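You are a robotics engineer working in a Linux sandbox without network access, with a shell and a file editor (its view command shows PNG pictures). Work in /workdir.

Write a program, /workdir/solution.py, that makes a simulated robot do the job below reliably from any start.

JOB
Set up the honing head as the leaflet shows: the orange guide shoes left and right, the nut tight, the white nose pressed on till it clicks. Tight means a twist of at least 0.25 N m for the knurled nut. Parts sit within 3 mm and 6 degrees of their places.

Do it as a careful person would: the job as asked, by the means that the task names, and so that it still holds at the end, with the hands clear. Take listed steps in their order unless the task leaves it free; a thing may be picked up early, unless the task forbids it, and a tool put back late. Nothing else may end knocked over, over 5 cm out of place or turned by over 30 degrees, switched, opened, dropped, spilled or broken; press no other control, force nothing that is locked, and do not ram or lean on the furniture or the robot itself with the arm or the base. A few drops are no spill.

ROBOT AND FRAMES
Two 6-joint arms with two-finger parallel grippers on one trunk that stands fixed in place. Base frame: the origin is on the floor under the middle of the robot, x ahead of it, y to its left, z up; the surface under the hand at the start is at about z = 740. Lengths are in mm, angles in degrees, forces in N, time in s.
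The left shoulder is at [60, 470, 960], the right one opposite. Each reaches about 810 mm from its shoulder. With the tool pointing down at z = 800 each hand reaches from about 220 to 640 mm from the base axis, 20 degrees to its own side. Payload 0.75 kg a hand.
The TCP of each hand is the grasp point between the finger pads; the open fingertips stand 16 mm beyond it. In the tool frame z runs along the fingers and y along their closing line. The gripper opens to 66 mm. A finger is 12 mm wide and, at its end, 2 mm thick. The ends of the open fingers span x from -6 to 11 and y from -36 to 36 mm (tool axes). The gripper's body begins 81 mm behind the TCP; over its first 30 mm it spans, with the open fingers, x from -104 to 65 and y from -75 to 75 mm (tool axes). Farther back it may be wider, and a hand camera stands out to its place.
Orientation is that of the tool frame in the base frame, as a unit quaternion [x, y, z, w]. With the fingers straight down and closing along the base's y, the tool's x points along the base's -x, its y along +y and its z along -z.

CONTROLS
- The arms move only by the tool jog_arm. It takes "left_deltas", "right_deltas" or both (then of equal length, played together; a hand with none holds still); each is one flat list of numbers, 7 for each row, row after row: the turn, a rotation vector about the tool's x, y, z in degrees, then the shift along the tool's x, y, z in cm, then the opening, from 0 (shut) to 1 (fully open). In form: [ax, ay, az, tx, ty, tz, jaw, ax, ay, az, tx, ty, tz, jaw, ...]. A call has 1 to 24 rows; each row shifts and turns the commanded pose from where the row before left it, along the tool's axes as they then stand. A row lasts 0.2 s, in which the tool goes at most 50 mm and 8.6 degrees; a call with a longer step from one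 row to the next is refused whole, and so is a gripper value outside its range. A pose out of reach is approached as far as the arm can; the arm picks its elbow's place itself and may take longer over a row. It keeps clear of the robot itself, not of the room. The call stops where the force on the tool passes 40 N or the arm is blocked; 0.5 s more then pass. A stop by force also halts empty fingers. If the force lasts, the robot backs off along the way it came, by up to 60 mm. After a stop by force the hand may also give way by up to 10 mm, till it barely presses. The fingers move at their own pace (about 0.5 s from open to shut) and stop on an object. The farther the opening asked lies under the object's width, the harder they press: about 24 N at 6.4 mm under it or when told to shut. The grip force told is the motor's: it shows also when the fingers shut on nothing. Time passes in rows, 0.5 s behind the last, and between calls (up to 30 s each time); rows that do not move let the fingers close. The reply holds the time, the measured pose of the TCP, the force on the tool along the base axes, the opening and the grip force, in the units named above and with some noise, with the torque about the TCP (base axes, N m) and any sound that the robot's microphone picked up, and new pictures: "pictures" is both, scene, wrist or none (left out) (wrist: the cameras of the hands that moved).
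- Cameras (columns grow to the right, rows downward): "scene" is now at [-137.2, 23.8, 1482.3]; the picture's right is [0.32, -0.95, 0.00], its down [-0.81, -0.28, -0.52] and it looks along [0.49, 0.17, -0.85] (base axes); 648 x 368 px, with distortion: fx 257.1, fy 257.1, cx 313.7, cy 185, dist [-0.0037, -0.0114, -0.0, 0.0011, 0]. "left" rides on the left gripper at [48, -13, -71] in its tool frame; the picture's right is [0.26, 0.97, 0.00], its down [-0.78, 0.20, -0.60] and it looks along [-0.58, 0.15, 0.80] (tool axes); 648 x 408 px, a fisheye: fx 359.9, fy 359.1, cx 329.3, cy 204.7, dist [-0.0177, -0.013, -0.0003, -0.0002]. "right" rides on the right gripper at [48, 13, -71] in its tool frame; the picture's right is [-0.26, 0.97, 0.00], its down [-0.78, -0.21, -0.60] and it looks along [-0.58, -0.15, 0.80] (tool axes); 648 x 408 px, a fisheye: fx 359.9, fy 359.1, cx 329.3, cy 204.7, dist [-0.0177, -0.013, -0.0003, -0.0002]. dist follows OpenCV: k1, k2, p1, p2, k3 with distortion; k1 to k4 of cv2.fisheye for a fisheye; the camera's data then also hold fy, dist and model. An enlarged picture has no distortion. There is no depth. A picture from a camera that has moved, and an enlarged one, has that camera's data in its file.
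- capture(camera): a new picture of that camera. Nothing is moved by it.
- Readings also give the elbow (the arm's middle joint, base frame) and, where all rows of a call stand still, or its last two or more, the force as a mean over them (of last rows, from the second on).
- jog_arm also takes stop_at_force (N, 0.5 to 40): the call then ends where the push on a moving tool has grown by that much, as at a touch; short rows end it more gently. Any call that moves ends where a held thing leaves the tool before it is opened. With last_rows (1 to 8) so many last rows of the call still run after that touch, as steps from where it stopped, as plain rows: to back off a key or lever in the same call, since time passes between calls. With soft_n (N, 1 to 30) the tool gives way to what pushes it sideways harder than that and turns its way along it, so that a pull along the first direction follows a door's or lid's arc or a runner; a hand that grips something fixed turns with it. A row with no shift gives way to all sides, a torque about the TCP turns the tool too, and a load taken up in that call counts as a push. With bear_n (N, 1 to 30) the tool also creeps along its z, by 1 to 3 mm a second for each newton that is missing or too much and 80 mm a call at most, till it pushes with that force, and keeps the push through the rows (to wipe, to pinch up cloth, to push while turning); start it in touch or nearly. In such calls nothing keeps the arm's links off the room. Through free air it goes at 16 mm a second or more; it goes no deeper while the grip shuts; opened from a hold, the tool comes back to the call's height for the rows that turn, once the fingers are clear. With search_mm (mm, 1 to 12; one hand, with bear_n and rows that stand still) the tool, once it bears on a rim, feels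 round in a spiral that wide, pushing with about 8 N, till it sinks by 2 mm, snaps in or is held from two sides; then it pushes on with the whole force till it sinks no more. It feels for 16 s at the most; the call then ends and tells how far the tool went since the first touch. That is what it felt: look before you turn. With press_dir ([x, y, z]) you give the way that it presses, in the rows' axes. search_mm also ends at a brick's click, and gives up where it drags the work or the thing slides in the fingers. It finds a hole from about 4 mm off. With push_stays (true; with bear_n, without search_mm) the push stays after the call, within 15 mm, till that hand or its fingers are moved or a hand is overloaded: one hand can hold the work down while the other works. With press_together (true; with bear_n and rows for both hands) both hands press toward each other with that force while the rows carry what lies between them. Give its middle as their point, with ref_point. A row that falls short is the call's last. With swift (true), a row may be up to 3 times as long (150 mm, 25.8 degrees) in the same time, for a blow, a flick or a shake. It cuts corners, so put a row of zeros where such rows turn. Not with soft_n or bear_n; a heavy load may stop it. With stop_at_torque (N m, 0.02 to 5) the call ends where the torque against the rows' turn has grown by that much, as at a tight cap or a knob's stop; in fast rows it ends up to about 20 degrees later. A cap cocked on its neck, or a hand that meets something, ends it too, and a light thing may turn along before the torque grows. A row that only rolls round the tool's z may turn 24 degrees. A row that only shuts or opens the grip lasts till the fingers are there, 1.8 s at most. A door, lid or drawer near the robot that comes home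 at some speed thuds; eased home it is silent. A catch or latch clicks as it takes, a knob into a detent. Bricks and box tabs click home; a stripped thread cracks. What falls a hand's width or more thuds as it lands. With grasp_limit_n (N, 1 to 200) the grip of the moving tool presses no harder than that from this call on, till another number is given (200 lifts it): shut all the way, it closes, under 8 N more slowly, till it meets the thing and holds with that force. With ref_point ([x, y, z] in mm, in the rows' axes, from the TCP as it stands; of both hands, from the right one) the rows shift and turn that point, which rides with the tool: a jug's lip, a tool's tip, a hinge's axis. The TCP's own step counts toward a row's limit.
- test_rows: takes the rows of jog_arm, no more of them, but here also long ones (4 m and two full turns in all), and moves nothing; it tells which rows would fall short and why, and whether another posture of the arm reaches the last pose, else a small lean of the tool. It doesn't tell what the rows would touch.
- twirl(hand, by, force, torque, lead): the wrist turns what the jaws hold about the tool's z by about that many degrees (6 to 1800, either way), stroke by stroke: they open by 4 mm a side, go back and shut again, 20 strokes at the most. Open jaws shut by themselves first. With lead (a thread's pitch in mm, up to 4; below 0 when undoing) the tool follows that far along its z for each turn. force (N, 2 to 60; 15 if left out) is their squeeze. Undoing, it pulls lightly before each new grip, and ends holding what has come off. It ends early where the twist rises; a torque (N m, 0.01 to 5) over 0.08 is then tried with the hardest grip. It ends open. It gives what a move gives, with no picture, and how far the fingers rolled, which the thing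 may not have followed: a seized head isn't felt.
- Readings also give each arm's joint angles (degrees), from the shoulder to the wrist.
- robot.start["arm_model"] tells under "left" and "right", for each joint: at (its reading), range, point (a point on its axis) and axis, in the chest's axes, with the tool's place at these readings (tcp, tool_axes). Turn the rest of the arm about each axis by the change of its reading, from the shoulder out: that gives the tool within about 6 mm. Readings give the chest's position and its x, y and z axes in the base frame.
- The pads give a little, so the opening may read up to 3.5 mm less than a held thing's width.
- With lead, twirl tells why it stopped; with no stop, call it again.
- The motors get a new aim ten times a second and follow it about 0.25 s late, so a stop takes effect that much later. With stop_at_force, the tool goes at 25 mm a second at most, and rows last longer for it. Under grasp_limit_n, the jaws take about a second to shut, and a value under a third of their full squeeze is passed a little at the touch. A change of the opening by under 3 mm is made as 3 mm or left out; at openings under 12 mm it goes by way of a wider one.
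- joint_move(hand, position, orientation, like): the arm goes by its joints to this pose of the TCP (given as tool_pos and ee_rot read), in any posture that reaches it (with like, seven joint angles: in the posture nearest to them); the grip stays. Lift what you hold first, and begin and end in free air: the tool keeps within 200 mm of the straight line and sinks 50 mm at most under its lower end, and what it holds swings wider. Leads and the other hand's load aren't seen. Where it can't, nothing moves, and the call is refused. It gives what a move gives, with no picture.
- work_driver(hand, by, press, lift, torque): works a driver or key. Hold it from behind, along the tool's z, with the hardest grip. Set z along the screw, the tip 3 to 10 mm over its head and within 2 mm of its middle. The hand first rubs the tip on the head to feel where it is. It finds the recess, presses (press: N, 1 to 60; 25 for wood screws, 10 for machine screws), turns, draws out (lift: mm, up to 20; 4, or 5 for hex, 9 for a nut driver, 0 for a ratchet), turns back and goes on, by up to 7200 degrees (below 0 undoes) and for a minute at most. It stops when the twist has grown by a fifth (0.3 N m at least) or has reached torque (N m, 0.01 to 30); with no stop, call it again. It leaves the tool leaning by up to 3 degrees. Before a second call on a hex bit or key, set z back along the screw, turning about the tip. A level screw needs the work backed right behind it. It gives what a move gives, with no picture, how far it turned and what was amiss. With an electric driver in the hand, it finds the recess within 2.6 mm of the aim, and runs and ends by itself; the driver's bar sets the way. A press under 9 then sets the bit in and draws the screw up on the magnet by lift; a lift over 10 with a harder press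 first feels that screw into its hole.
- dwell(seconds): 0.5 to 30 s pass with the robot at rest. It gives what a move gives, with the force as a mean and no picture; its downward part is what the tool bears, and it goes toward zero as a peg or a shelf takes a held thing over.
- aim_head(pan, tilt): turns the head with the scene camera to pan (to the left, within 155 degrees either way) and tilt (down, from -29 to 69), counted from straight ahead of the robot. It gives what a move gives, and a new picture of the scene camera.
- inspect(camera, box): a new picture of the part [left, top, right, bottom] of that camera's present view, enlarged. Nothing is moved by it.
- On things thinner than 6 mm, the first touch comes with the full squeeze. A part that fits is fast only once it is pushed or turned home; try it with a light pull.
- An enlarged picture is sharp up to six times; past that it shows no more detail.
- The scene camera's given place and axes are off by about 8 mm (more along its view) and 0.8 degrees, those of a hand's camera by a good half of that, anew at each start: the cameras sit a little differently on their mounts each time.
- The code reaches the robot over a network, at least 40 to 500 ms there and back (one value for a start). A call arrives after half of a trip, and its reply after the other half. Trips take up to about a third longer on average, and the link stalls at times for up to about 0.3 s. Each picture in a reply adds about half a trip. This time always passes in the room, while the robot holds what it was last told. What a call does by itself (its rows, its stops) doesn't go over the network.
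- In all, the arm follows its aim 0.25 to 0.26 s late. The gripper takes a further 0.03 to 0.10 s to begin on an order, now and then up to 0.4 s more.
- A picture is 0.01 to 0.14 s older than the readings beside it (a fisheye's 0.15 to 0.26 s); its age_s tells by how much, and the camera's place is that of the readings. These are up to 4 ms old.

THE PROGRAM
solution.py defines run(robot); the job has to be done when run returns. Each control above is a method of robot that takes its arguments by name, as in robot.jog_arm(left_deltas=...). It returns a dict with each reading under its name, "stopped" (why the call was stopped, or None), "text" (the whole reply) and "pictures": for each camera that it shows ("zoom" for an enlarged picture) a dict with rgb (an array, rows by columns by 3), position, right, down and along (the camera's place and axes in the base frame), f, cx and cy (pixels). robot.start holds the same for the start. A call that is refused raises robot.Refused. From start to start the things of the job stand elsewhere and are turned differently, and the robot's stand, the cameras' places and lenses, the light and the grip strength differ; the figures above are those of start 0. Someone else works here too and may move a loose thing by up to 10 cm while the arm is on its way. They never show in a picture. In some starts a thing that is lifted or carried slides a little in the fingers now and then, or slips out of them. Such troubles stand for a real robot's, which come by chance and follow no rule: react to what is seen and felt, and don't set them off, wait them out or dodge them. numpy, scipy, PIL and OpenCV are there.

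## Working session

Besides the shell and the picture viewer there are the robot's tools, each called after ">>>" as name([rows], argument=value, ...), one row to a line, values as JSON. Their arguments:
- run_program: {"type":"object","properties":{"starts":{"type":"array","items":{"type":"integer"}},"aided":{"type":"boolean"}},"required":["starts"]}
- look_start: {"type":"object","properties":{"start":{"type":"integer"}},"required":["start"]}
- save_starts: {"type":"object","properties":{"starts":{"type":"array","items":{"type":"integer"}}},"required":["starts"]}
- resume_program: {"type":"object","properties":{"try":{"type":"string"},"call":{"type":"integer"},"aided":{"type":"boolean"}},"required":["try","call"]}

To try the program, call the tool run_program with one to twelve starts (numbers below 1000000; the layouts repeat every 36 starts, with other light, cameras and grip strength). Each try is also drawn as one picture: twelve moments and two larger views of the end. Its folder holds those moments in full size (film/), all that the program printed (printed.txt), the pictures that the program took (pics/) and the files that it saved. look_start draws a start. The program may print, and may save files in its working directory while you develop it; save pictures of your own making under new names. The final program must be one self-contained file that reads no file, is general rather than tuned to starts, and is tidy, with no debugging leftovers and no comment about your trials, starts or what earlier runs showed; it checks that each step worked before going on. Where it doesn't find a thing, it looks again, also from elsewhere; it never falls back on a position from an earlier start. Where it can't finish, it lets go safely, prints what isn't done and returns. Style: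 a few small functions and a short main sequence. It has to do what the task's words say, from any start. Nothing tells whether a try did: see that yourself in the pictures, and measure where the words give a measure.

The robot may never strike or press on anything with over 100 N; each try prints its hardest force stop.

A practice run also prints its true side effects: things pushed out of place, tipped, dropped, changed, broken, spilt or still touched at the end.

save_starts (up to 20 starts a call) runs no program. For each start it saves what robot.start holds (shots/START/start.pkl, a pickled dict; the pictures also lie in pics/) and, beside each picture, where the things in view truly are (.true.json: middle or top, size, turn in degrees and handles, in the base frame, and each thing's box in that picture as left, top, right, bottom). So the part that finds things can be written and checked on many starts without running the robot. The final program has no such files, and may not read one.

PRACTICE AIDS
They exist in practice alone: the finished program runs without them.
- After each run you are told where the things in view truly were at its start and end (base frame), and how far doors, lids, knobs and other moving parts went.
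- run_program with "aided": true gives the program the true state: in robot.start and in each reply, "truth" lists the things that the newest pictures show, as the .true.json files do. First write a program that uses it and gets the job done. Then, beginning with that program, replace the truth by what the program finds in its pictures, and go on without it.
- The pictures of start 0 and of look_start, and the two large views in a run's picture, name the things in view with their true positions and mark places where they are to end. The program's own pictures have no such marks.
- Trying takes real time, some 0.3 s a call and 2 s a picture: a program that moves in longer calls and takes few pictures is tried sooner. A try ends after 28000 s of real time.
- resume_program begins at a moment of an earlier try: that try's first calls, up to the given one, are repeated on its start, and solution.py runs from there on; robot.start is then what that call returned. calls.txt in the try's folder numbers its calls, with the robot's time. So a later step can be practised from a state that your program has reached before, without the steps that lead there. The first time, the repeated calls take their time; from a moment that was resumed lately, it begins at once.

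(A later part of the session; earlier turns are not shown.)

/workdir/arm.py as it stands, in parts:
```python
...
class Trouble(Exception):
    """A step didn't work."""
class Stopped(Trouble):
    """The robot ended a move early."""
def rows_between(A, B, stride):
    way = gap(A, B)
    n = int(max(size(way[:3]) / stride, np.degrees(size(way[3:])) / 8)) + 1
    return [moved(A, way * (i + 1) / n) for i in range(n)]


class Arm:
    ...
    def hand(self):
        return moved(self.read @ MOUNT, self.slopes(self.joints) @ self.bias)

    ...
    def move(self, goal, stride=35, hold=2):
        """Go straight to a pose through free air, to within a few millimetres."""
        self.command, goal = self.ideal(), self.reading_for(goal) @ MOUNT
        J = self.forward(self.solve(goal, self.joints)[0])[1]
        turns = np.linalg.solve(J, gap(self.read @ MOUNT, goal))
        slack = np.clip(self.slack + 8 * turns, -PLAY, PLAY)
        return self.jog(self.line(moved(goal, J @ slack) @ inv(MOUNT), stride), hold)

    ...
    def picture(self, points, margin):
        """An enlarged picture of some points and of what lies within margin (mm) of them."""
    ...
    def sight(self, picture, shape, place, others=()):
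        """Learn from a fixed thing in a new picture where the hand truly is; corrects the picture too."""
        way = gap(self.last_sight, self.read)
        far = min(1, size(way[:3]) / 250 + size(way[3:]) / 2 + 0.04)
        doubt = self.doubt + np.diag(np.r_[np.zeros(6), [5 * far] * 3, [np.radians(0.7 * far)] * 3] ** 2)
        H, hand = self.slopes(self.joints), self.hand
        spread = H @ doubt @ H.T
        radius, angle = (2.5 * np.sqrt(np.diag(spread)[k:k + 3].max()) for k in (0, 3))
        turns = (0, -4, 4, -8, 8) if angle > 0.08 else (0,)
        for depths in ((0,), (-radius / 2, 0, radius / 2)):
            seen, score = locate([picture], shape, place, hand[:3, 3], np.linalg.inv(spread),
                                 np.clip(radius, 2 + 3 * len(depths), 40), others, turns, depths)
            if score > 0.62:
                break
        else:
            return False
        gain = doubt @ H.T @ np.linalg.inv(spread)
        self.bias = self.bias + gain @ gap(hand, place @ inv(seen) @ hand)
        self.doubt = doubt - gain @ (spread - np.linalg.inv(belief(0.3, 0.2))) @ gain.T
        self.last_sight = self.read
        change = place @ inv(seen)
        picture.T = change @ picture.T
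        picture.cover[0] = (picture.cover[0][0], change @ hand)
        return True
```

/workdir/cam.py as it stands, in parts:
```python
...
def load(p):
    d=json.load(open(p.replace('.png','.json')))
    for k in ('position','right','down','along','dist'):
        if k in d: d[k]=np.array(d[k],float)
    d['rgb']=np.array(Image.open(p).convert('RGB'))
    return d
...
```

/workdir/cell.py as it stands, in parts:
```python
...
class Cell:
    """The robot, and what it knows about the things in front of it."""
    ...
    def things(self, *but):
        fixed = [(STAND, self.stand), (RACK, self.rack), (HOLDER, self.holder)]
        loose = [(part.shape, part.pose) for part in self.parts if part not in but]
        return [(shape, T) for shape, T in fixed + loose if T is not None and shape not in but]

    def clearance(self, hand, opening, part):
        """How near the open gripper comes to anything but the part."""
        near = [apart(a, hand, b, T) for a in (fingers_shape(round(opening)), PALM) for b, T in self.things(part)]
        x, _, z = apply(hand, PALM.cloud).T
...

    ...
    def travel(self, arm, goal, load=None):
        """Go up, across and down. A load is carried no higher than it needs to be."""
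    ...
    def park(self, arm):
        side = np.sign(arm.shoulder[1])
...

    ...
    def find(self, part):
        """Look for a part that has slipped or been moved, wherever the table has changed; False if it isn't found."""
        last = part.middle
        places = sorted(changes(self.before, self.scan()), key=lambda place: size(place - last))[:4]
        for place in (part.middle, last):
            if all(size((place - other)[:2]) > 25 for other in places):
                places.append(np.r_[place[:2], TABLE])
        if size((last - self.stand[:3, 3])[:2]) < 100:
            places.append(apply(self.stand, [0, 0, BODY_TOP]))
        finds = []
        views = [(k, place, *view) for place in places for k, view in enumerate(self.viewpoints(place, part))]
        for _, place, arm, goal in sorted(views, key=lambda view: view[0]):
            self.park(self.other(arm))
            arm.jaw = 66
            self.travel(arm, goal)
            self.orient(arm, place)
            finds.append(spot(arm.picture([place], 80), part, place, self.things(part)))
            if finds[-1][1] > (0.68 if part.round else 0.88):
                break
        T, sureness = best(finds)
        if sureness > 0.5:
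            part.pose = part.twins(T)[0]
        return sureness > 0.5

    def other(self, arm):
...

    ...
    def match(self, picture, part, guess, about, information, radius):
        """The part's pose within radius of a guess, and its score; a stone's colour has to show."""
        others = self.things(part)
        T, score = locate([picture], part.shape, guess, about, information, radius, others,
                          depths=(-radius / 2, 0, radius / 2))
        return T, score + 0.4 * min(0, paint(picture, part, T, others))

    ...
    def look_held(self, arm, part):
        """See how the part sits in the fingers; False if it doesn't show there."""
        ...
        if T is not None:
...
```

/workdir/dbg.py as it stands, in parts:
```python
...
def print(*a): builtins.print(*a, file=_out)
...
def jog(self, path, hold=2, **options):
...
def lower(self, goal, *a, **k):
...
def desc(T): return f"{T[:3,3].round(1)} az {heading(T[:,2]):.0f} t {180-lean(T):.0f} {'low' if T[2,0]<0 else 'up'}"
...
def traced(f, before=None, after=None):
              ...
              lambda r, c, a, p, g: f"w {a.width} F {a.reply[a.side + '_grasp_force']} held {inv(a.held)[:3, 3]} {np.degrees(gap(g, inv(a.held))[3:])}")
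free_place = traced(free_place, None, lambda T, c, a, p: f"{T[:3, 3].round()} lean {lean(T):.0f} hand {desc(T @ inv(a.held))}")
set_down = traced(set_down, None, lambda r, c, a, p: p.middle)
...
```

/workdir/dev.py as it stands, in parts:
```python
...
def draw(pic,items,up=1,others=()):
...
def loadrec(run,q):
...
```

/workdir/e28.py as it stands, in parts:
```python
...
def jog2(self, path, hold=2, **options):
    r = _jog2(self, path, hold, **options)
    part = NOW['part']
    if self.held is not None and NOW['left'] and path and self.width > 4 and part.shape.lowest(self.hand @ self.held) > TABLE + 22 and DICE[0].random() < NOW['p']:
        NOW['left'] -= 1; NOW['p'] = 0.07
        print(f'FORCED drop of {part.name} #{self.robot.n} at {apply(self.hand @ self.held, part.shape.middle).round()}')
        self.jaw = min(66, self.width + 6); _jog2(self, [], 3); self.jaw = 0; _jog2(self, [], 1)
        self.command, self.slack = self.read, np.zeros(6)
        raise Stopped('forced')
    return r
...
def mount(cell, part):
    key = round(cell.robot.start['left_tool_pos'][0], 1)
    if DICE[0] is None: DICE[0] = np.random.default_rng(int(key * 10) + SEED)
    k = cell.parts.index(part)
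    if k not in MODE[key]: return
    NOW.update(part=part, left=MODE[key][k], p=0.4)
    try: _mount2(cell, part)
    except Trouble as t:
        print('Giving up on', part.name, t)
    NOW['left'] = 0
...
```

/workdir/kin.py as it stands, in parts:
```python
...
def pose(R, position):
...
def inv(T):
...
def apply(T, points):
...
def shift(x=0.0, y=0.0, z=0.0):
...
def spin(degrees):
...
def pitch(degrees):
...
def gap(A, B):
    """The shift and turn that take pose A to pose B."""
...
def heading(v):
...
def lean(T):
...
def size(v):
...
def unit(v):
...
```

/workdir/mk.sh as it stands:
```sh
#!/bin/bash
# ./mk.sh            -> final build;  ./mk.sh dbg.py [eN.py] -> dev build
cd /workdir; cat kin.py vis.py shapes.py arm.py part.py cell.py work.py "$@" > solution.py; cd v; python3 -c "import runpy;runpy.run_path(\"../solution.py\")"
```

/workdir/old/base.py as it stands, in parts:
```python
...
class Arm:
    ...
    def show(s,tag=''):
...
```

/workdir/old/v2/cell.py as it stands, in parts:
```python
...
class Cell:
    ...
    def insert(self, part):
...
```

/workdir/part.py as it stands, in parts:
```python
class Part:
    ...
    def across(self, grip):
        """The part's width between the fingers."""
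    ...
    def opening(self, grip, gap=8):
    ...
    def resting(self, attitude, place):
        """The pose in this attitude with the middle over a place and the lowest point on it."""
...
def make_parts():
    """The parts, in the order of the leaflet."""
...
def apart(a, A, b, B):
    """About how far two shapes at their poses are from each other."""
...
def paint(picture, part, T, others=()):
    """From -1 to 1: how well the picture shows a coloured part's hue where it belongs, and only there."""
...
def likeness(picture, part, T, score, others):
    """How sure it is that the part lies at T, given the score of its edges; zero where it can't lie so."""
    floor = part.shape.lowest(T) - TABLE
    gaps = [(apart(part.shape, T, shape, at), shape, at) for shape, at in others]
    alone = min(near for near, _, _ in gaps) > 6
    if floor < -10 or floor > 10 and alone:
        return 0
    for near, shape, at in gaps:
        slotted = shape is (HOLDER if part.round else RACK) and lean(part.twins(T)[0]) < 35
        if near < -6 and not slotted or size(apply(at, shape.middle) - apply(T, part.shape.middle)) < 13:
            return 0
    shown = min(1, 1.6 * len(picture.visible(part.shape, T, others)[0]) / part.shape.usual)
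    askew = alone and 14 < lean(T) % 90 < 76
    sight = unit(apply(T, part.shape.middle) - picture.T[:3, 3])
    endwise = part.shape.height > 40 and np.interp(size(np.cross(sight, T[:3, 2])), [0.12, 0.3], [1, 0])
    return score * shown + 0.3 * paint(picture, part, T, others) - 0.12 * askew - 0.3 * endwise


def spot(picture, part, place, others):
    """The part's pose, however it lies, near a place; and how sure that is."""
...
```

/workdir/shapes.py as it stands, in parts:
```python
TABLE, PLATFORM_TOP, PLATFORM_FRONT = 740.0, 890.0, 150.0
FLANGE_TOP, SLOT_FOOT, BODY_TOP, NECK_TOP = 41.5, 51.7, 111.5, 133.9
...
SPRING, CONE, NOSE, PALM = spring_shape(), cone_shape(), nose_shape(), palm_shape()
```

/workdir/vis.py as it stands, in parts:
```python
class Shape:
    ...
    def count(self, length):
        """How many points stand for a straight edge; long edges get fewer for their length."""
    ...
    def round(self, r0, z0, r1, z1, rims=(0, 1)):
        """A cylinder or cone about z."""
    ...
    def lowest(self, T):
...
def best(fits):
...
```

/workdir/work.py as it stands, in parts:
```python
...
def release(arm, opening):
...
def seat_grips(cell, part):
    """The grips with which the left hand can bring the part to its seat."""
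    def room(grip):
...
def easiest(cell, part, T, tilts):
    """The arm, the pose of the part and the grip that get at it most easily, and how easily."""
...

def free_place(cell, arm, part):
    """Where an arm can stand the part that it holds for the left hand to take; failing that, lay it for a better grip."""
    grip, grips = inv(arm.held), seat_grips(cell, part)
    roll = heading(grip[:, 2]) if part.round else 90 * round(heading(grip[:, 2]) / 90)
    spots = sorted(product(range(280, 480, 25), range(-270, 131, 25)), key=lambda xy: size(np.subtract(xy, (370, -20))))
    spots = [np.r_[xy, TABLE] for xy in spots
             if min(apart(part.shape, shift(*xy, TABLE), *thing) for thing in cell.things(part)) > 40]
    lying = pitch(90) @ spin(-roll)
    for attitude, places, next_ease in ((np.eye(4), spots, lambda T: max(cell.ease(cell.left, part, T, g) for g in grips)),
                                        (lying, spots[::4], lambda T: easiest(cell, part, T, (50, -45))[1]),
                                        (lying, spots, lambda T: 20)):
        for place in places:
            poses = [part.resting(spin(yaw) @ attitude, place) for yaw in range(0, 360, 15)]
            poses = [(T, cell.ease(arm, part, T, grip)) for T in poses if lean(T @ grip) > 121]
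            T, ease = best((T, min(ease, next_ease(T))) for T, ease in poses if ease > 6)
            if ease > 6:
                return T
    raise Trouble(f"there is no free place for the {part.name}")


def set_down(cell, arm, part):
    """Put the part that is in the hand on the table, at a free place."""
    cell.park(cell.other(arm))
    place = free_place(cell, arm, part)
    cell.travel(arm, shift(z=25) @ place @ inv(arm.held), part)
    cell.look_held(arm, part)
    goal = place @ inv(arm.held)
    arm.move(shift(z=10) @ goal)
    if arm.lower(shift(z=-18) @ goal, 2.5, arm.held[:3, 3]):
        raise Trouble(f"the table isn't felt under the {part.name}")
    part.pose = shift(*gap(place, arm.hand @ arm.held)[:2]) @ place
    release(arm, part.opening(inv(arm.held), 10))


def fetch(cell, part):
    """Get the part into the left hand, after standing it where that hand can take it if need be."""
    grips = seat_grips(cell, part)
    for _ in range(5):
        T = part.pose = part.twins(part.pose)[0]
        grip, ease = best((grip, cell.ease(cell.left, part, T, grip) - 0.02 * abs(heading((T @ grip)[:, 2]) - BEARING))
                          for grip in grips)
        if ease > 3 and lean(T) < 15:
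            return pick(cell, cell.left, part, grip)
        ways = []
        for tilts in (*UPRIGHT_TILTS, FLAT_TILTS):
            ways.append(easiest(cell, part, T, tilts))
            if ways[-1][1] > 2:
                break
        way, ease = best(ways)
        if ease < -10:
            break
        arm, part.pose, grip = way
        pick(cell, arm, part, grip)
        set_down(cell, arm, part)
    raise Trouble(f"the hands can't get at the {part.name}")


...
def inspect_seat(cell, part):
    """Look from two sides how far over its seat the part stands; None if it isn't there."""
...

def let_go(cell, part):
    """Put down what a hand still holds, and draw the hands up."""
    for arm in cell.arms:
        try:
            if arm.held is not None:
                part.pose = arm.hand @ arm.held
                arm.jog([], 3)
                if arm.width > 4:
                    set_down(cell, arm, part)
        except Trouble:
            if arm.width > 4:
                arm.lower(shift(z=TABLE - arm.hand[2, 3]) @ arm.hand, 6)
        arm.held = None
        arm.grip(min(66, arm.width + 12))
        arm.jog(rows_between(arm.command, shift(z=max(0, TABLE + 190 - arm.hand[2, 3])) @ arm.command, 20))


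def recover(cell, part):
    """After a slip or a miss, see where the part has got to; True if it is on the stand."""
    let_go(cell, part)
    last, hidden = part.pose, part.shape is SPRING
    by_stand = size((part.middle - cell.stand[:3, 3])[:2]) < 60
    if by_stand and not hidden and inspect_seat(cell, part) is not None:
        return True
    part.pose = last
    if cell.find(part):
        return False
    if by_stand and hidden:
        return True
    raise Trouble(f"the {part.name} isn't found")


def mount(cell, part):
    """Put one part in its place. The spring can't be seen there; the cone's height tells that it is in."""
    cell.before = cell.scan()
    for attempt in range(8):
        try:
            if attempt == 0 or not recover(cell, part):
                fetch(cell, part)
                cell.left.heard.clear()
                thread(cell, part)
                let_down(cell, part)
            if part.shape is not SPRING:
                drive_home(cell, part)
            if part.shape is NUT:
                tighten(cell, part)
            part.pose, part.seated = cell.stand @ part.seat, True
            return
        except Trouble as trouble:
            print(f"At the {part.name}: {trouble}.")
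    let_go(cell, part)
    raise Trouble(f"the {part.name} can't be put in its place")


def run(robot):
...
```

```bash
cd /workdir && python3 - <<'EOF'
def sub(f,a,b):
    s=open(f).read(); assert s.count(a)==1,(f,a,s.count(a)); open(f,'w').write(s.replace(a,b))
sub('arm.py','''            if score > 0.62:
                break
        else:
            return False
''','''            if score > 0.62:
                break
        if score < 0.5:
            return False
''')
sub('part.py','''    sight = unit(apply(T, part.shape.middle) - picture.T[:3, 3])
    endwise = part.shape.height > 40 and np.interp(size(np.cross(sight, T[:3, 2])), [0.12, 0.3], [1, 0])
    return score * shown + 0.3 * paint(picture, part, T, others) - 0.12 * askew - 0.3 * endwise
''','''    along = abs(unit(apply(T, part.shape.middle) - picture.T[:3, 3]) @ T[:3, 2])
    endwise = part.shape.height > 40 and np.interp(along, [0.954, 0.993], [0, 1])
    edgewise = part.shape.height < 15 and np.interp(along, [0.1, 0.25], [1, 0])
    return score * shown + 0.3 * (paint(picture, part, T, others) - endwise - edgewise) - 0.12 * askew
''')
sub('cell.py','''            places.append(apply(self.stand, [0, 0, BODY_TOP]))''','''            places.insert(0, apply(self.stand, [0, 0, part.entry if part.shape is not NOSE else NECK_TOP]))''')
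sub('cell.py','''(0.68 if part.round else 0.88)''','''(0.88 if part.hue else 0.68)''')
sub('cell.py','''"""The part's pose within radius of a guess, and its score; a stone's colour has to show."""''','''"""The part's pose within radius of a guess, and its score; its colour has to show."""''')
s=open('work.py').read(); i=s.index('def free_place'); j=s.index('def fetch')
open('work.py','w').write(s[:i]+'''def free_place(cell, arm, part):
    """Where an arm can stand the part that it holds for the left hand to take; failing that, lay it for a better grip.

    Gives the pose in which the part is let go, in which a squat one may lean, and that in which it comes to rest.
    """
    grip, grips = inv(arm.held), seat_grips(cell, part)
    roll = heading(grip[:, 2]) if part.round else 90 * round(heading(grip[:, 2]) / 90)
    spots = sorted(product(range(280, 480, 25), range(-270, 131, 25)), key=lambda xy: size(np.subtract(xy, (370, -20))))
    spots = [np.r_[xy, TABLE] for xy in spots
             if min(apart(part.shape, shift(*xy, TABLE), *thing) for thing in cell.things(part)) > 40]
    for slope, places, next_ease in ((0, spots, lambda T: max(cell.ease(cell.left, part, T, g) for g in grips)),
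                                     (90, spots[::4], lambda T: easiest(cell, part, T, (50, -45))[1]),
                                     (90, spots, lambda T: 20)):
        extra = np.clip(150 - lean(grip) - slope, 0, 12 if slope else 35) * (part.shape.height < 30)
        for place in places:
            ways = [[part.resting(spin(yaw) @ pitch(slope + more) @ spin(-roll), place) for more in (extra, 0)]
                    for yaw in range(0, 360, 15)]
            ways = [(way, cell.ease(arm, part, way[0], grip)) for way in ways if lean(way[0] @ grip) > 121]
            way, ease = best((way, min(ease, next_ease(way[1]))) for way, ease in ways if ease > 6)
            if ease > 6:
                return way
    raise Trouble(f"there is no free place for the {part.name}")


def set_down(cell, arm, part):
    """Put the part that is in the hand on the table, at a free place."""
    cell.park(cell.other(arm))
    place, rest = free_place(cell, arm, part)
    cell.travel(arm, shift(z=25) @ place @ inv(arm.held), part)
    cell.look_held(arm, part)
    goal = place @ inv(arm.held)
    arm.move(shift(z=10) @ goal)
    if arm.lower(shift(z=-18) @ goal, 2.5, arm.held[:3, 3]):
        raise Trouble(f"the table isn't felt under the {part.name}")
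    part.pose = shift(*gap(place, arm.hand @ arm.held)[:2]) @ rest
    release(arm, part.opening(inv(arm.held), 10))


'''+s[j:])
s=open('work.py').read(); i=s.index('def let_go'); j=s.index('def mount')
open('work.py','w').write(s[:i]+'''def let_go(cell, part):
    """Put down what a hand still holds, and draw the hands up."""
    def holds(arm):
        return arm.held is not None and abs(arm.width - part.across(inv(arm.held))) < 6
    for arm in cell.arms:
        try:
            if arm.held is not None:
                part.pose = arm.hand @ arm.held
                arm.jog([], 3)
            if holds(arm):
                set_down(cell, arm, part)
        except Trouble:
            if holds(arm):
                arm.lower(shift(z=TABLE - arm.hand[2, 3]) @ arm.hand, 6)
        arm.held = None
        arm.grip(min(66, arm.width + 12))
        arm.jog(rows_between(arm.command, shift(z=max(0, TABLE + 190 - arm.hand[2, 3])) @ arm.command, 20))


def recover(cell, part):
    """After a slip or a miss, see where the part has got to; True if it is threaded on the stand."""
    let_go(cell, part)
    last, hidden = part.pose, part.shape is SPRING
    by_stand = size((part.middle - cell.stand[:3, 3])[:2]) < 60
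    if by_stand and not hidden and inspect_seat(cell, part) is not None:
        return part.pose[2, 3] < TABLE + part.entry - 3
    part.pose = last
    if cell.find(part):
        return False
    if by_stand and hidden:
        return True
    raise Trouble(f"the {part.name} isn't found")


'''+s[j:])
sub('dbg.py','''free_place = traced(free_place, None, lambda T, c, a, p: f"{T[:3, 3].round()} lean {lean(T):.0f} hand {desc(T @ inv(a.held))}")''','''free_place = traced(free_place, None, lambda T, c, a, p: f"{T[0][:3, 3].round()} lean {lean(T[0]):.0f} rest {lean(T[1]):.0f} hand {desc(T[0] @ inv(a.held))}")''')
EOF
cat v/p2.py
cat > v/b4.py <<'EOF'
# spot on the recorded pictures of a run: python3 v/b4.py run n,n,n
exec(open('/workdir/dev.py').read())
exec(open('/workdir/part.py').read())
import time
cv2.setNumThreads(1)
parts=make_parts(); run=sys.argv[1]
for n in map(int,sys.argv[2].split(',')):
    d=pickle.load(open(f'{run}/S{n:03d}.pkl','rb')); part=parts[d['k']]; part.home=d['home']; picture=loadrec(run,d['pics'][0]); others=[(globals()[a],T) for a,T in d['others']]
    t=time.process_time(); T,s=spot(picture,part,d['place'],others)
    print(run[-1],n,part.name,f"{s:.2f} p{paint(picture,part,T,others):.1f}",apply(T,part.shape.middle).round(),f"lean {lean(T):.0f} (was {apply(d['T'],part.shape.middle).round()} {lean(d['T']):.0f})",f'{time.process_time()-t:.0f}s',flush=True)
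    cv2.imwrite(f"v/cache/{run[-1]}S{n}.jpg",draw(picture,[(part.shape,T)],others=others)[...,::-1])
EOF
(python3 v/b4.py runs/028_start2 12,24,26,27,114,137,144,146,180,184,191,192,194,212,214,311,458,468,498,577 > v/o1.txt &
python3 v/b4.py runs/028_start3 13,92,93,95,97,99,103,109,203,246,247,278,294,354 > v/o2.txt; wait); cat v/o1.txt v/o2.txt
```

```text
exec(open('/workdir/off.py').read())
def desc(T): return f"{T[:2,3].round()} az {heading(T[:,2]):.0f} t {180-lean(T):.0f} {'low' if T[2,0]<0 else 'up'}"
S={}
def jog(self,path,hold=2,**o):
    cell,part=S['cell'],S['part']
    for T in path:
        self.joints,room=self.solve(T@MOUNT,self.joints); self.read=self.command=T; h=T@MOUNT
        S['room']=min(S['room'],room)
        c=cell.clearance(h,self.jaw if self.held is None else self.width,part)
        if c<S['gap'][0]: S['gap']=(round(c),self.side,desc(h),round(h[2,3]))
        if self.held is not None and S['carry']:
            c=min([apart(part.shape,h@self.held,*t) for t in cell.things(part)]+[part.shape.lowest(h@self.held)-TABLE]); S['load']=min(S['load'],c); S['high']=max(S['high'],part.shape.lowest(h@self.held)-TABLE)
    self.slack=np.zeros(6); S['rows']+=len(path)
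Arm.jog=jog; PLAY=PLAY*0
Arm.settle=lambda s,g,*a,**k: s.move(g)
Arm.rise=lambda s,g,*a: s.move(g)
def lower(s,g,*a,**k):
    if s.held is not None: g=shift(z=18)@g
    s.move(g)
Arm.lower=lower
def grip(s,w,force=200):
    s.jaw=w; s.width=w or S['part'].across(inv(S['part'].pose)@s.hand)
Arm.grip=grip
Cell.look=Cell.orient=lambda *a:False; Cell.look_held=lambda *a:True
_t=Cell.travel
def travel(s,arm,goal,load=None):
    S['carry']=load is not None; _t(s,arm,goal,load); S['carry']=False
Cell.travel=travel
_p,_s=pick,set_down
def pick(cell,arm,part,grip):
    log.append(f"pick {arm.side[0]} {desc(part.pose@grip)} g{180-lean(grip):.0f} e{cell.ease(arm,part,part.pose,grip):.0f}"); _p(cell,arm,part,grip)
def set_down(cell,arm,part):
    _s(cell,arm,part); log.append(f"put {lean(part.pose):.0f} {desc(arm.hand)}")
def trial(cell,part,head):
    global log
    log=[]; t=time.time(); S.update(cell=cell,part=part,room=99,gap=(99,),load=99,high=0,carry=False,rows=0)
    try:
        for a in cell.arms: a.held=None; cell.park(a)
        S.update(room=99,gap=(99,))
        fetch(cell,part); g=S['high']
        top=max([NECK_TOP]+[o.seat[2,3]+o.shape.height for o in cell.parts if o.seated])
        cell.travel(cell.left,over(cell,part,top+20),part)
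        cell.vantage([over(cell,part,part.entry+z) for z in (50,0,-35)]); v=desc(cell.right.hand)
        log.append(f'v {v} carry {g:.0f}')
    except Trouble as e: log.append('FAIL '+str(e))
    print(head,f"{time.time()-t:.0f}s room {S['room']:.0f} gap {S['gap']} load {S['load']:.0f}\n     ",' | '.join(log if 'FAIL' in log[-1] or len(sys.argv)>3 else [f'{len(log)//2} picks',log[-1]]),flush=True)
rng=np.random.default_rng(int(sys.argv[2]))
if sys.argv[1]=='nom':
  for k in (int(sys.argv[2]),):
    cell=fake_cell(k)
    for part in cell.parts:
        trial(cell,part,f'{k} {part.name}'); part.pose=cell.stand@part.seat; part.seated=True
else:
  for n in range(int(sys.argv[1])):
    cell=fake_cell(int(rng.integers(20))); i=rng.choice([1,2,3,4,5,6,7,8,8,11,11])
    for p in cell.parts[:i]: p.pose=cell.stand@p.seat; p.seated=True
    part=cell.parts[i]
    while True:
        c=part.pose[:2,3] if rng.random()<0.6 else np.array([380,-20])
        A=spin(rng.uniform(0,360))@pitch(180 if i==11 and rng.random()<.3 else 90)@spin(90*rng.integers(4))
        T=part.resting(A,np.r_[c+rng.normal(size=2)*40,TABLE])
        if min(apart(part.shape,T,*th) for th in cell.things(part))>0: break
    part.pose=T; near=min(apart(part.shape,T,*th) for th in cell.things(part))
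    trial(cell,part,f"{part.name} {part.middle[:2].round()} lean {lean(T):.0f} yaw {heading(T[:,2]):.0f} near {near:.0f}")
2 12 black ring 0.80 p0.0 [384. 172. 747.] lean 0 (was [384. 172. 747.] 0) 21s
2 24 black ring 0.26 p0.0 [608.  71. 760.] lean 75 (was [608.  71. 760.] 75) 18s
2 26 black ring 0.33 p0.0 [517.  24. 759.] lean 57 (was [618.  58. 760.] 90) 15s
2 27 black ring 0.77 p0.0 [562.  43. 851.] lean 19 (was [562.  43. 851.] 19) 22s
2 114 red ring 1.07 p0.9 [550. 208. 747.] lean 1 (was [550. 208. 747.] 1) 19s
2 137 red ring 0.02 p0.0 [607.  -2. 775.] lean 85 (was [757. -48. 758.] 65) 11s
2 144 red ring 0.12 p-0.9 [593. 229. 786.] lean 65 (was [591. 232. 788.] 65) 14s
2 146 red ring 0.14 p-0.9 [771. -61. 764.] lean 91 (was [820.  42. 759.] 70) 18s
2 180 red ring 0.22 p-0.9 [780. -16. 771.] lean 83 (was [780. -16. 771.] 83) 16s
2 184 nut 1.06 p0.9 [523. -93. 748.] lean 1 (was [523. -93. 748.] 1) 15s
2 191 nut 0.93 p0.9 [385. -18. 756.] lean 28 (was [385. -18. 756.] 28) 14s
2 192 nut 0.10 p-0.9 [ 565. -122.  779.] lean 62 (was [564. -97. 783.] 118) 14s
2 194 nut 0.07 p-0.9 [539. -33. 756.] lean 54 (was [538. -31. 753.] 54) 14s
2 212 nut 0.07 p-0.9 [515.  93. 777.] lean 82 (was [513.  93. 777.] 67) 14s
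2 214 nut 0.89 p0.9 [403. -21. 760.] lean 91 (was [403. -21. 760.] 89) 13s
2 311 nut 0.73 p0.9 [376. -19. 753.] lean 88 (was [376. -19. 753.] 88) 13s
2 458 nose 0.92 p0.0 [ 550. -217.  754.] lean 0 (was [ 550. -217.  746.] 180) 7s
2 468 nose 0.79 p0.0 [312.  22. 756.] lean 90 (was [312.  22. 756.] 90) 8s
2 498 nose 0.88 p0.0 [331.  56. 753.] lean 1 (was [331.  56. 745.] 179) 8s
2 577 nose 0.88 p0.0 [676. -47. 754.] lean 0 (was [676. -47. 754.] 0) 8s
3 13 black ring 0.84 p0.0 [547. 176. 747.] lean 0 (was [547. 176. 747.] 0) 22s
3 92 red ring 0.15 p-0.9 [745. -30. 759.] lean 70 (was [745. -30. 759.] 70) 16s
3 93 red ring 0.09 p-0.9 [650.  23. 777.] lean 101 (was [654. -69. 764.] 85) 18s
3 95 red ring 0.06 p-0.9 [659.  -0. 761.] lean 94 (was [693. -14. 761.] 65) 19s
3 97 red ring 0.06 p-0.9 [659.  -0. 762.] lean 94 (was [697. -16. 761.] 65) 20s
3 99 red ring 0.35 p-0.6 [ 718. -116.  759.] lean 100 (was [702. -20. 775.] 72) 16s
3 103 red ring 0.07 p-0.9 [658. -34. 757.] lean 13 (was [646. -37. 761.] 46) 18s
3 109 nut 1.06 p0.9 [476. -11. 746.] lean 1 (was [476. -11. 746.] 1) 17s
3 203 nose 0.94 p0.0 [ 415. -107.  756.] lean 1 (was [ 415. -107.  748.] 179) 7s
3 246 nose 0.09 p0.0 [ 441. -141.  754.] lean 76 (was [ 465. -130.  747.] 86) 8s
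3 247 nose 0.75 p0.0 [473.  18. 750.] lean 84 (was [472.  20. 755.] 90) 8s
3 278 nose 0.91 p0.0 [433. -98. 756.] lean 1 (was [433. -98. 748.] 179) 8s
3 294 nose 0.92 p0.0 [435. -95. 756.] lean 1 (was [435. -95. 748.] 179) 8s
3 354 nose 0.89 p0.0 [381.  78. 753.] lean 180 (was [381.  78. 753.] 180) 8s
```

```bash
cd /workdir && sed -e 's/rng.choice(\[1,2,3,4,5,6,7,8,8,11,11\])/rng.choice([0,7,8,9,10,10,11,11,11])/' v/p2.py > v/p3.py && (timeout 500 python3 v/p3.py 14 1 v > v/o1.txt 2>&1 & timeout 500 python3 v/p3.py 14 2 v > v/o2.txt 2>&1; wait); cat v/o1.txt v/o2.txt | cut -c1-420
```

```text
nut [416.  -2.] lean 90 yaw 52 near 53 5s room 21 gap (17, 'right', '[419.  -0.] az 16 t 45 low', 758) load 20
      pick r [419.  -0.] az 16 t 45 low g55 e20 | put 0 [380. -20.] az 0 t 30 up | pick l [380. -20.] az -30 t 30 low g30 e20 | v [ 463. -102.] az 60 t 25 low carry 40
feed cone [ 420. -128.] lean 90 yaw 101 near 2 3s room 7 gap (9, 'left', '[ 420. -129.] az -79 t 45 low', 747) load 19
      pick l [ 420. -129.] az -79 t 45 low g45 e7 | put 0 [355.  29.] az -120 t 45 up | pick l [355.  30.] az -15 t 30 low g30 e20 | v [ 462. -102.] az 60 t 25 low carry 108
black ring [405. 172.] lean 90 yaw 100 near 36 3s room 24 gap (8, 'left', '[405. 171.] az -80 t 45 up', 769) load 19
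      pick l [405. 171.] az -80 t 45 up g45 e9 | put 0 [305.  55.] az -150 t 30 low | pick l [305.  55.] az -105 t 30 low g30 e20 | v [ 463. -102.] az 60 t 25 low carry 59
spring [342. -24.] lean 90 yaw -147 near 21 3s room 11 gap (6, 'left', '[342. -24.] az -132 t 47 low', 749) load 20
      pick l [342. -24.] az -132 t 47 low g45 e6 | put 0 [355. -43.] az -120 t 45 up | pick l [355. -45.] az -30 t 30 low g30 e20 | v [ 462. -102.] az 60 t 25 low carry 121
nose [416.  -7.] lean 90 yaw 53 near 56 6s room 19 gap (10, 'left', '[380. -21.] az -105 t 40 up', 752) load 19
      pick r [417.  -7.] az 9 t 21 low g105 e19 | put 90 [380. -19.] az 75 t 15 low | pick l [380. -21.] az -105 t 40 up g50 e12 | put 0 [380. -21.] az -90 t 30 low | pick l [380. -20.] az -30 t 30 low g30 e20 | v [ 462. -102.] az 60 t 25 low carry 118
spring [337.  17.] lean 90 yaw 69 near 48 3s room 20 gap (16, 'left', '[346. -19.] az -107 t 47 low', 803) load 20
      pick l [342.  29.] az -111 t 35 up g55 e20 | put 0 [354. -47.] az -105 t 55 low | pick l [355. -45.] az -30 t 30 low g30 e20 | v [ 463. -102.] az 60 t 25 low carry 41
nose [ 380. -128.] lean 180 yaw 99 near 125 4s room 12 gap (7, 'left', '[ 380. -131.] az -81 t 50 low', 751) load 19
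      pick l [ 380. -131.] az -81 t 50 low g130 e7 | put 90 [380. -22.] az -90 t 30 up | pick r [380. -19.] az 90 t 40 up g50 e12 | put 0 [381. -20.] az 0 t 30 low | pick l [380. -20.] az -30 t 30 low g30 e20 | v [ 462. -102.] az 60 t 25 low carry 40
nose [ 470. -135.] lean 90 yaw 77 near 48 24s room 16 gap (10, 'left', '[380. -21.] az -105 t 40 up', 752) load 19
      pick r [ 470. -135.] az -142 t 0 low g90 e20 | put 90 [380. -20.] az -68 t 0 low | pick l [380. -21.] az -105 t 40 up g50 e12 | put 0 [380. -21.] az -90 t 30 low | pick l [380. -20.] az -30 t 30 low g30 e20 | v [ 462. -102.] az 60 t 25 low carry 118
black ring [410. -10.] lean 90 yaw 152 near 40 4s room 16 gap (15, 'left', '[411. -10.] az -28 t 45 up', 769) load 20
      pick l [411. -10.] az -28 t 45 up g45 e16 | put 0 [355.   5.] az -0 t 30 low | pick l [355.   5.] az -15 t 30 low g30 e20 | v [ 462. -102.] az 60 t 25 low carry 41
nose [411. -12.] lean 90 yaw -62 near 34 3s room 14 gap (10, 'right', '[410. -11.] az 118 t 40 up', 752) load 19
      pick r [410. -11.] az 118 t 40 up g50 e12 | put 0 [381. -20.] az -0 t 30 low | pick l [380. -20.] az -30 t 30 low g30 e20 | v [ 462. -102.] az 60 t 25 low carry 40
nose [354. -20.] lean 90 yaw 23 near 60 3s room 20 gap (15, 'left', '[378. -19.] az -105 t 40 up', 757) load 19
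      pick l [354. -22.] az -96 t 33 low g75 e20 | put 0 [378. -19.] az -105 t 40 up | pick l [380. -20.] az -30 t 30 low g30 e20 | v [ 462. -102.] az 60 t 25 low carry 103
feed cone [414. -25.] lean 90 yaw -125 near 5 12s room 13 gap (3, 'right', '[415. -23.] az 76 t 38 low', 748) load 18
      pick r [415. -23.] az 76 t 38 low g55 e1 | put 90 [279.  56.] az 105 t 35 low | pick r [285.  36.] az 105 t 35 up g55 e20 | put 0 [279.  57.] az 105 t 55 low | pick l [280.  55.] az -105 t 30 low g30 e20 | v [ 462. -102.] az 60 t 25 low carry 62
black ring [383.  59.] lean 90 yaw -164 near 71 3s room 21 gap (19, 'left', '[550.  50.] az -40 t 30 low', 898) load 20
      pick l [385.  60.] az 16 t 35 low g55 e20 | put 0 [354.   4.] az -120 t 30 up | pick l [355.   5.] az -15 t 30 low g30 e20 | v [ 462. -102.] az 60 t 25 low carry 40
feed cone [580. 168.] lean 90 yaw 132 near 12 3s room 10 gap (14, 'left', '[567. 182.] az -48 t 35 up', 746) load 16
      pick l [567. 182.] az -48 t 35 up g55 e10 | put 0 [379.  28.] az -105 t 55 low | pick l [380.  30.] az -15 t 30 low g30 e20 | v [ 462. -102.] az 60 t 25 low carry 46
feed cone [692. 263.] lean 90 yaw -67 near 21 5s room 3 gap (4, 'left', '[693. 263.] az -23 t 21 low', 747) load 18
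      pick l [693. 263.] az -23 t 21 low g105 e2 | put 90 [356.   4.] az -90 t 15 low | pick r [355.   7.] az 90 t 35 up g55 e19 | put 0 [355.   7.] az 90 t 55 low | pick l [355.   5.] az -30 t 30 low g30 e20 | v [ 463. -102.] az 60 t 25 low carry 78
nose [ 408. -101.] lean 90 yaw 99 near 69 3s room 12 gap (10, 'left', '[ 408. -103.] az -81 t 40 up', 752) load 19
      pick l [ 408. -103.] az -81 t 40 up g50 e12 | put 0 [380. -21.] az -90 t 30 low | pick l [380. -20.] az -30 t 30 low g30 e20 | v [ 462. -102.] az 60 t 25 low carry 88
red ring [402. -44.] lean 90 yaw 152 near 22 5s room 19 gap (7, 'left', '[346. -15.] az -28 t 45 up', 891) load 21
      pick l [403. -45.] az -28 t 45 up g45 e8 | put 0 [380.  55.] az -0 t 30 low | pick l [380.  55.] az -15 t 30 low g30 e20 | v [ 462. -102.] az 60 t 25 low carry 41
red ring [376. 233.] lean 90 yaw 125 near 103 3s room 18 gap (14, 'left', '[376. 232.] az -55 t 45 up', 768) load 21
      pick l [376. 232.] az -55 t 45 up g45 e17 | put 0 [330. -20.] az -120 t 30 low | pick l [330. -20.] az -105 t 30 low g30 e20 | v [ 462. -102.] az 60 t 25 low carry 60
nose [ 336. -173.] lean 90 yaw -27 near 163 3s room 22 gap (10, 'right', '[ 335. -173.] az 153 t 40 up', 752) load 19
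      pick r [ 335. -173.] az 153 t 40 up g50 e12 | put 0 [381. -20.] az -0 t 30 low | pick l [380. -20.] az -30 t 30 low g30 e20 | v [ 463. -102.] az 60 t 25 low carry 40
nose [388.  -9.] lean 90 yaw -115 near 42 4s room 22 gap (22, 'left', '[550.  50.] az -40 t 30 low', 927) load 19
      pick r [388.  -7.] az 94 t 29 up g65 e20 | put 0 [382. -20.] az -0 t 30 low | pick l [380. -20.] az -30 t 30 low g30 e20 | v [ 462. -102.] az 60 t 25 low carry 40
nut [451.  93.] lean 90 yaw -50 near 29 4s room 21 gap (17, 'left', '[451.  91.] az -79 t 29 low', 764) load 20
      pick l [451.  91.] az -79 t 29 low g65 e20 | put 0 [380. -22.] az -90 t 30 up | pick l [380. -20.] az -30 t 30 low g30 e20 | v [ 462. -102.] az 60 t 25 low carry 72
black ring [457. 111.] lean 90 yaw -111 near 19 3s room 10 gap (13, 'right', '[457. 111.] az 69 t 45 up', 769) load 20
      pick r [457. 111.] az 69 t 45 up g45 e10 | put 0 [355.   5.] az -0 t 30 low | pick l [355.   5.] az -15 t 30 low g30 e20 | v [ 462. -102.] az 60 t 25 low carry 40
spring [420.  75.] lean 90 yaw 139 near 50 3s room 15 gap (6, 'left', '[409.  85.] az -27 t 47 low', 749) load 19
      pick l [409.  85.] az -27 t 47 low g45 e6 | put 0 [405.   7.] az -105 t 45 up | pick l [405.   5.] az -30 t 30 low g30 e20 | v [ 462. -102.] az 60 t 25 low carry 40
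nose [ 530. -216.] lean 180 yaw 71 near 12 5s room 13 gap (7, 'right', '[ 531. -214.] az 71 t 50 low', 751) load 19
      pick r [ 531. -214.] az 71 t 50 low g130 e7 | put 90 [380. -18.] az 75 t 30 up | pick l [380. -21.] az -105 t 40 up g50 e12 | put 0 [380. -21.] az -90 t 30 low | pick l [380. -20.] az -30 t 30 low g30 e20 | v [ 462. -102.] az 60 t 25 low carry 118
nose [ 468. -180.] lean 90 yaw 162 near 61 3s room 22 gap (10, 'right', '[ 469. -180.] az -18 t 40 up', 752) load 19
      pick r [ 469. -180.] az -18 t 40 up g50 e12 | put 0 [381. -20.] az 0 t 30 low | pick l [380. -20.] az -30 t 30 low g30 e20 | v [ 462. -102.] az 60 t 25 low carry 40
nose [330. -55.] lean 90 yaw -153 near 60 3s room 21 gap (13, 'right', '[380. -18.] az 90 t 40 up', 755) load 19
      pick r [331. -55.] az 27 t 15 low g75 e20 | put 0 [380. -18.] az 90 t 40 up | pick l [380. -20.] az -30 t 30 low g30 e20 | v [ 463. -102.] az 60 t 25 low carry 40
black ring [329.  68.] lean 90 yaw 15 near 71 3s room 24 gap (19, 'left', '[550.  50.] az -40 t 30 low', 898) load 18
      pick l [327.  67.] az -145 t 38 low g55 e20 | put 0 [329.   4.] az -120 t 30 up | pick l [330.   5.] az -105 t 30 low g30 e20 | v [ 462. -102.] az 60 t 25 low carry 40
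nose [ 538. -207.] lean 180 yaw 107 near 11 6s room 8 gap (7, 'right', '[ 540. -206.] az 17 t 50 low', 751) load 19
      pick r [ 540. -206.] az 17 t 50 low g130 e7 | put 90 [380. -18.] az 75 t 30 up | pick l [380. -21.] az -105 t 40 up g50 e12 | put 0 [380. -21.] az -90 t 30 low | pick l [380. -20.] az -30 t 30 low g30 e20 | v [ 462. -102.] az 60 t 25 low carry 118
```

```bash
cd /workdir && cat > e29.py <<'EOF'

# dev only: forced drops
NOW = dict(todo=[])
DICE = [None]
def drop(self, part):
    print(f'FORCED drop of {part.name} #{self.robot.n} at {apply(self.hand @ self.held, part.shape.middle).round()}')
    self.jaw = min(66, self.width + 6); self.jog([], 3); self.jaw = 0; self.jog([], 1)
    self.command, self.slack = self.read, np.zeros(6)
    raise Stopped('forced')
_pick3 = pick
def pick(cell, arm, part, grip):
    _pick3(cell, arm, part, grip)
    if NOW['todo'] and NOW['todo'][0] != 'stand':
        kind = NOW['todo'].pop(0)
        if kind != 'lift':
            for _ in range(300):
                xy = DICE[0].uniform([330, -100], [480, 250]); T = arm.hand @ pitch(-kind)
                T = shift(*xy - T[:2, 3], TABLE + 35 - part.shape.lowest(T @ arm.held)) @ T
                if arm.room(T) > 8 and cell.clearance(T, 66, part) > 25: break
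            cell.travel(arm, T, part)
        drop(arm, part)
_pick3.__name__ = 'pick'
_watch3 = Cell.watch
def watch(cell, part):
    _watch3(cell, part)
    if NOW['todo'] and NOW['todo'][0] == 'stand':
        NOW['todo'].pop(0); drop(cell.left, part)
Cell.watch = watch
_mount2 = mount
def mount(cell, part):
    key = round(cell.robot.start['left_tool_pos'][0], 1)
    if DICE[0] is None: DICE[0] = np.random.default_rng(int(key * 10))
    NOW['todo'] = list(MODE.get(key, {}).get(cell.parts.index(part), []))
    _mount2(cell, part)
MODE = {268.9: {7: [25], 9: ['stand'], 11: ['lift', 55]},
        325.2: {8: [25], 10: ['stand'], 11: [45]},
        325.7: {7: [20], 8: [20], 11: [60]},
        328.2: {8: [30], 9: ['lift'], 10: [50], 11: ['lift']}}
EOF
./mk.sh dbg.py e29.py
```

```text
(no output)
```

>>> run_program(starts=[10,11,12,13])

```text
start 10: the program ran to its end; ended at 3884 s after 1808 calls; force stops 0; side effects: none; picture: runs/029_start10/film.png
truly, at the start (base frame, mm): lower keeper ring middle [340.0, 96.0, 745.0], turned -115.0 degrees; honing stone middle [580.0, -88.0, 774.0], turned -180.0 degrees; honing stone middle [580.0, -132.0, 774.0], turned -180.0 degrees; honing stone middle [580.0, -177.0, 774.0], turned -180.0 degrees; honing stone middle [580.0, -223.0, 774.0], turned -180.0 degrees; guide shoe middle [580.0, -268.0, 774.0], turned -180.0 degrees; guide shoe middle [580.0, -312.0, 774.0], turned -180.0 degrees; return spring middle [620.0, 262.0, 767.0], turned -90.0 degrees; feed cone middle [620.0, 218.0, 775.0], turned -90.0 degrees; upper keeper ring middle [467.0, 302.0, 745.0], turned -57.0 degrees; knurled nut middle [437.0, -77.0, 746.0], turned -84.0 degrees; pilot nose middle [349.0, -102.0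, 753.0], turned -123.0 degrees
truly, at the end (base frame, mm): lower keeper ring middle [550.0, 50.0, 785.0], turned -57.0 degrees; honing stone middle [571.0, 39.0, 820.0], turned -28.0 degrees; honing stone middle [529.0, 62.0, 820.0], turned 149.0 degrees; honing stone middle [530.0, 38.0, 820.0], turned -148.0 degrees; guide shoe middle [550.0, 26.0, 820.0], turned -90.0 degrees; guide shoe middle [550.0, 74.0, 820.0], turned 90.0 degrees; return spring middle [550.0, 51.0, 813.0], turned 11.0 degrees; feed cone middle [550.0, 50.0, 867.0], turned -81.0 degrees; upper keeper ring middle [550.0, 51.0, 856.0], turned -33.0 degrees; knurled nut middle [550.0, 50.0, 867.0], turned -96.0 degrees; pilot nose middle [550.0, 50.0, 897.0], turned 114.0 degrees
At the stone: stopped in row 3 (right hand): the held thing left the tool; the commanded pose is now the measured one.
FORCED drop of spring #854 at [421. 118. 796.]
At the spring: forced.
At the spring: the spring isn't where it was.
At the spring: the spring isn't where it was.
At the spring: the spring isn't where it was.
At the spring: the spring isn't where it was.
At the spring: the spring isn't where it was.
FORCED drop of red ring #1327 at [531.  38. 924.]
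At the red ring: forced.
FORCED drop of nose #1560 at [ 330. -119.  792.]
At the nose: forced.
FORCED drop of nose #1597 at [439. 202. 796.]
At the nose: forced.
The honing head is set up.
 calls 1808

start 11: the program ran to its end; ended at 2587 s after 1403 calls; force stops 0; side effects: none; picture: runs/029_start11/film.png
truly, at the start (base frame, mm): lower keeper ring middle [485.0, 198.0, 745.0], turned -91.0 degrees; honing stone middle [580.0, -88.0, 774.0], turned -180.0 degrees; honing stone middle [580.0, -132.0, 774.0], turned -180.0 degrees; honing stone middle [580.0, -177.0, 774.0], turned -180.0 degrees; honing stone middle [580.0, -223.0, 774.0], turned -180.0 degrees; guide shoe middle [580.0, -268.0, 774.0], turned -180.0 degrees; guide shoe middle [580.0, -312.0, 774.0], turned -180.0 degrees; return spring middle [620.0, 262.0, 767.0], turned -90.0 degrees; feed cone middle [620.0, 218.0, 775.0], turned -90.0 degrees; upper keeper ring middle [459.0, 284.0, 745.0], turned -60.0 degrees; knurled nut middle [441.0, 21.0, 746.0], turned -54.0 degrees; pilot nose middle [434.0, -117.0, 753.0], turned -100.0 degrees
truly, at the end (base frame, mm): lower keeper ring middle [550.0, 50.0, 785.0], turned -60.0 degrees; honing stone middle [571.0, 38.0, 820.0], turned -29.0 degrees; honing stone middle [529.0, 38.0, 820.0], turned -149.0 degrees; honing stone middle [529.0, 62.0, 820.0], turned 150.0 degrees; guide shoe middle [550.0, 26.0, 820.0], turned -90.0 degrees; guide shoe middle [550.0, 74.0, 820.0], turned 89.0 degrees; return spring middle [550.0, 49.0, 813.0], turned -83.0 degrees; feed cone middle [550.0, 50.0, 867.0], turned -135.0 degrees; upper keeper ring middle [550.0, 51.0, 856.0], turned -26.0 degrees; knurled nut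 middle [547.0, 50.0, 875.0], turned -77.0 degrees; pilot nose middle [434.0, -117.0, 753.0], turned -100.0 degrees
FORCED drop of feed cone #883 at [378. -98. 811.]
At the feed cone: forced.
At the red ring: the red ring isn't where it was.
FORCED drop of nut #1108 at [556.  59. 924.]
At the nut: forced.
At the nut: the nut isn't where it was.
At the nut: the nut isn't where it was.
At the nut: the nut isn't where it was.
At the nut: the nut isn't where it was.
At the nut: the nut isn't where it was.
At the nut: the nut isn't where it was.
At the nut: the nut isn't where it was.
Giving up: the nut can't be put in its place.
Not fitted: nut, nose
 calls 1403

start 12: the program ran to its end; ended at 2264 s after 1500 calls; force stops 0; side effects: none; picture: runs/029_start12/film.png
truly, at the start (base frame, mm): lower keeper ring middle [450.0, 141.0, 745.0], turned -69.0 degrees; honing stone middle [580.0, -88.0, 774.0], turned 180.0 degrees; honing stone middle [580.0, -133.0, 774.0], turned 180.0 degrees; honing stone middle [580.0, -178.0, 774.0], turned 180.0 degrees; honing stone middle [580.0, -223.0, 774.0], turned 180.0 degrees; guide shoe middle [580.0, -268.0, 774.0], turned 180.0 degrees; guide shoe middle [580.0, -313.0, 774.0], turned 180.0 degrees; return spring middle [620.0, 262.0, 767.0], turned -90.0 degrees; feed cone middle [620.0, 218.0, 775.0], turned -90.0 degrees; upper keeper ring middle [368.0, 220.0, 745.0], turned -90.0 degrees; knurled nut middle [451.0, -45.0, 746.0], turned -105.0 degrees; pilot nose middle [472.0, -178.0, 753.0], turned -55.0 degrees
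truly, at the end (base frame, mm): lower keeper ring middle [550.0, 50.0, 785.0], turned -110.0 degrees; honing stone middle [570.0, 38.0, 820.0], turned -30.0 degrees; honing stone middle [530.0, 38.0, 820.0], turned -148.0 degrees; honing stone middle [529.0, 62.0, 820.0], turned 149.0 degrees; guide shoe middle [550.0, 26.0, 820.0], turned -90.0 degrees; guide shoe middle [550.0, 73.0, 820.0], turned 90.0 degrees; return spring middle [550.0, 51.0, 813.0], turned 42.0 degrees; feed cone middle [550.0, 50.0, 867.0], turned -15.0 degrees; upper keeper ring middle [550.0, 50.0, 856.0], turned -22.0 degrees; knurled nut middle [550.0, 50.0, 867.0], turned -135.0 degrees; pilot nose middle [550.0, 50.0, 897.0], turned 23.0 degrees
At the stone: stopped in row 8 (left hand): the held thing left the tool; the commanded pose is now the measured one.
FORCED drop of spring #808 at [413.  91. 795.]
At the spring: forced.
FORCED drop of feed cone #957 at [433. 179. 804.]
At the feed cone: forced.
At the nut: the nut isn't where it was.
FORCED drop of nose #1376 at [446. -33. 794.]
At the nose: forced.
The honing head is set up.
 calls 1500

start 13: the program ran to its end; ended at 2029 s after 1414 calls; force stops 0; side effects: none; picture: runs/029_start13/film.png
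truly, at the start (base frame, mm): lower keeper ring middle [469.0, 205.0, 745.0], turned -91.0 degrees; honing stone middle [580.0, -88.0, 774.0], turned 180.0 degrees; honing stone middle [580.0, -133.0, 774.0], turned 180.0 degrees; honing stone middle [580.0, -178.0, 774.0], turned 180.0 degrees; honing stone middle [580.0, -223.0, 774.0], turned 180.0 degrees; guide shoe middle [580.0, -268.0, 774.0], turned 180.0 degrees; guide shoe middle [580.0, -313.0, 774.0], turned 180.0 degrees; return spring middle [620.0, 262.0, 767.0], turned -90.0 degrees; feed cone middle [620.0, 218.0, 775.0], turned -90.0 degrees; upper keeper ring middle [454.0, 298.0, 745.0], turned -127.0 degrees; knurled nut middle [356.0, -33.0, 746.0], turned -127.0 degrees; pilot nose middle [463.0, -101.0, 753.0], turned -111.0 degrees
truly, at the end (base frame, mm): lower keeper ring middle [550.0, 50.0, 785.0], turned -51.0 degrees; honing stone middle [529.0, 38.0, 820.0], turned -150.0 degrees; honing stone middle [570.0, 62.0, 820.0], turned 29.0 degrees; honing stone middle [570.0, 38.0, 820.0], turned -30.0 degrees; honing stone middle [530.0, 61.0, 820.0], turned 151.0 degrees; guide shoe middle [550.0, 73.0, 820.0], turned 87.0 degrees; guide shoe middle [550.0, 26.0, 820.0], turned -90.0 degrees; return spring middle [550.0, 50.0, 813.0], turned -96.0 degrees; feed cone middle [550.0, 50.0, 867.0], turned 158.0 degrees; upper keeper ring middle [551.0, 50.0, 856.0], turned -87.0 degrees; knurled nut middle [354.0, -30.0, 746.0], turned -128.0 degrees; pilot nose middle [463.0, -101.0, 753.0], turned -111.0 degrees
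At the guide shoe: stopped in row 10 (left hand): the held thing left the tool; the commanded pose is now the measured one.
FORCED drop of feed cone #936 at [413. -70. 807.]
At the feed cone: forced.
FORCED drop of red ring #1079 at [463. 313. 782.]
At the red ring: forced.
At the red ring: the left hand can't reach [521.  62. 931.].
At the red ring: the left hand can't reach [521.  62. 946.].
At the red ring: the left hand can't reach [521.  62. 946.].
At the red ring: the left hand can't reach [521.  62. 946.].
At the red ring: the left hand can't reach [521.  62. 946.].
At the red ring: the left hand can't reach [521.  62. 946.].
At the red ring: the left hand can't reach [521.  62. 946.].
Giving up: the red ring can't be put in its place.
Not fitted: red ring, nut, nose
 calls 1414
```

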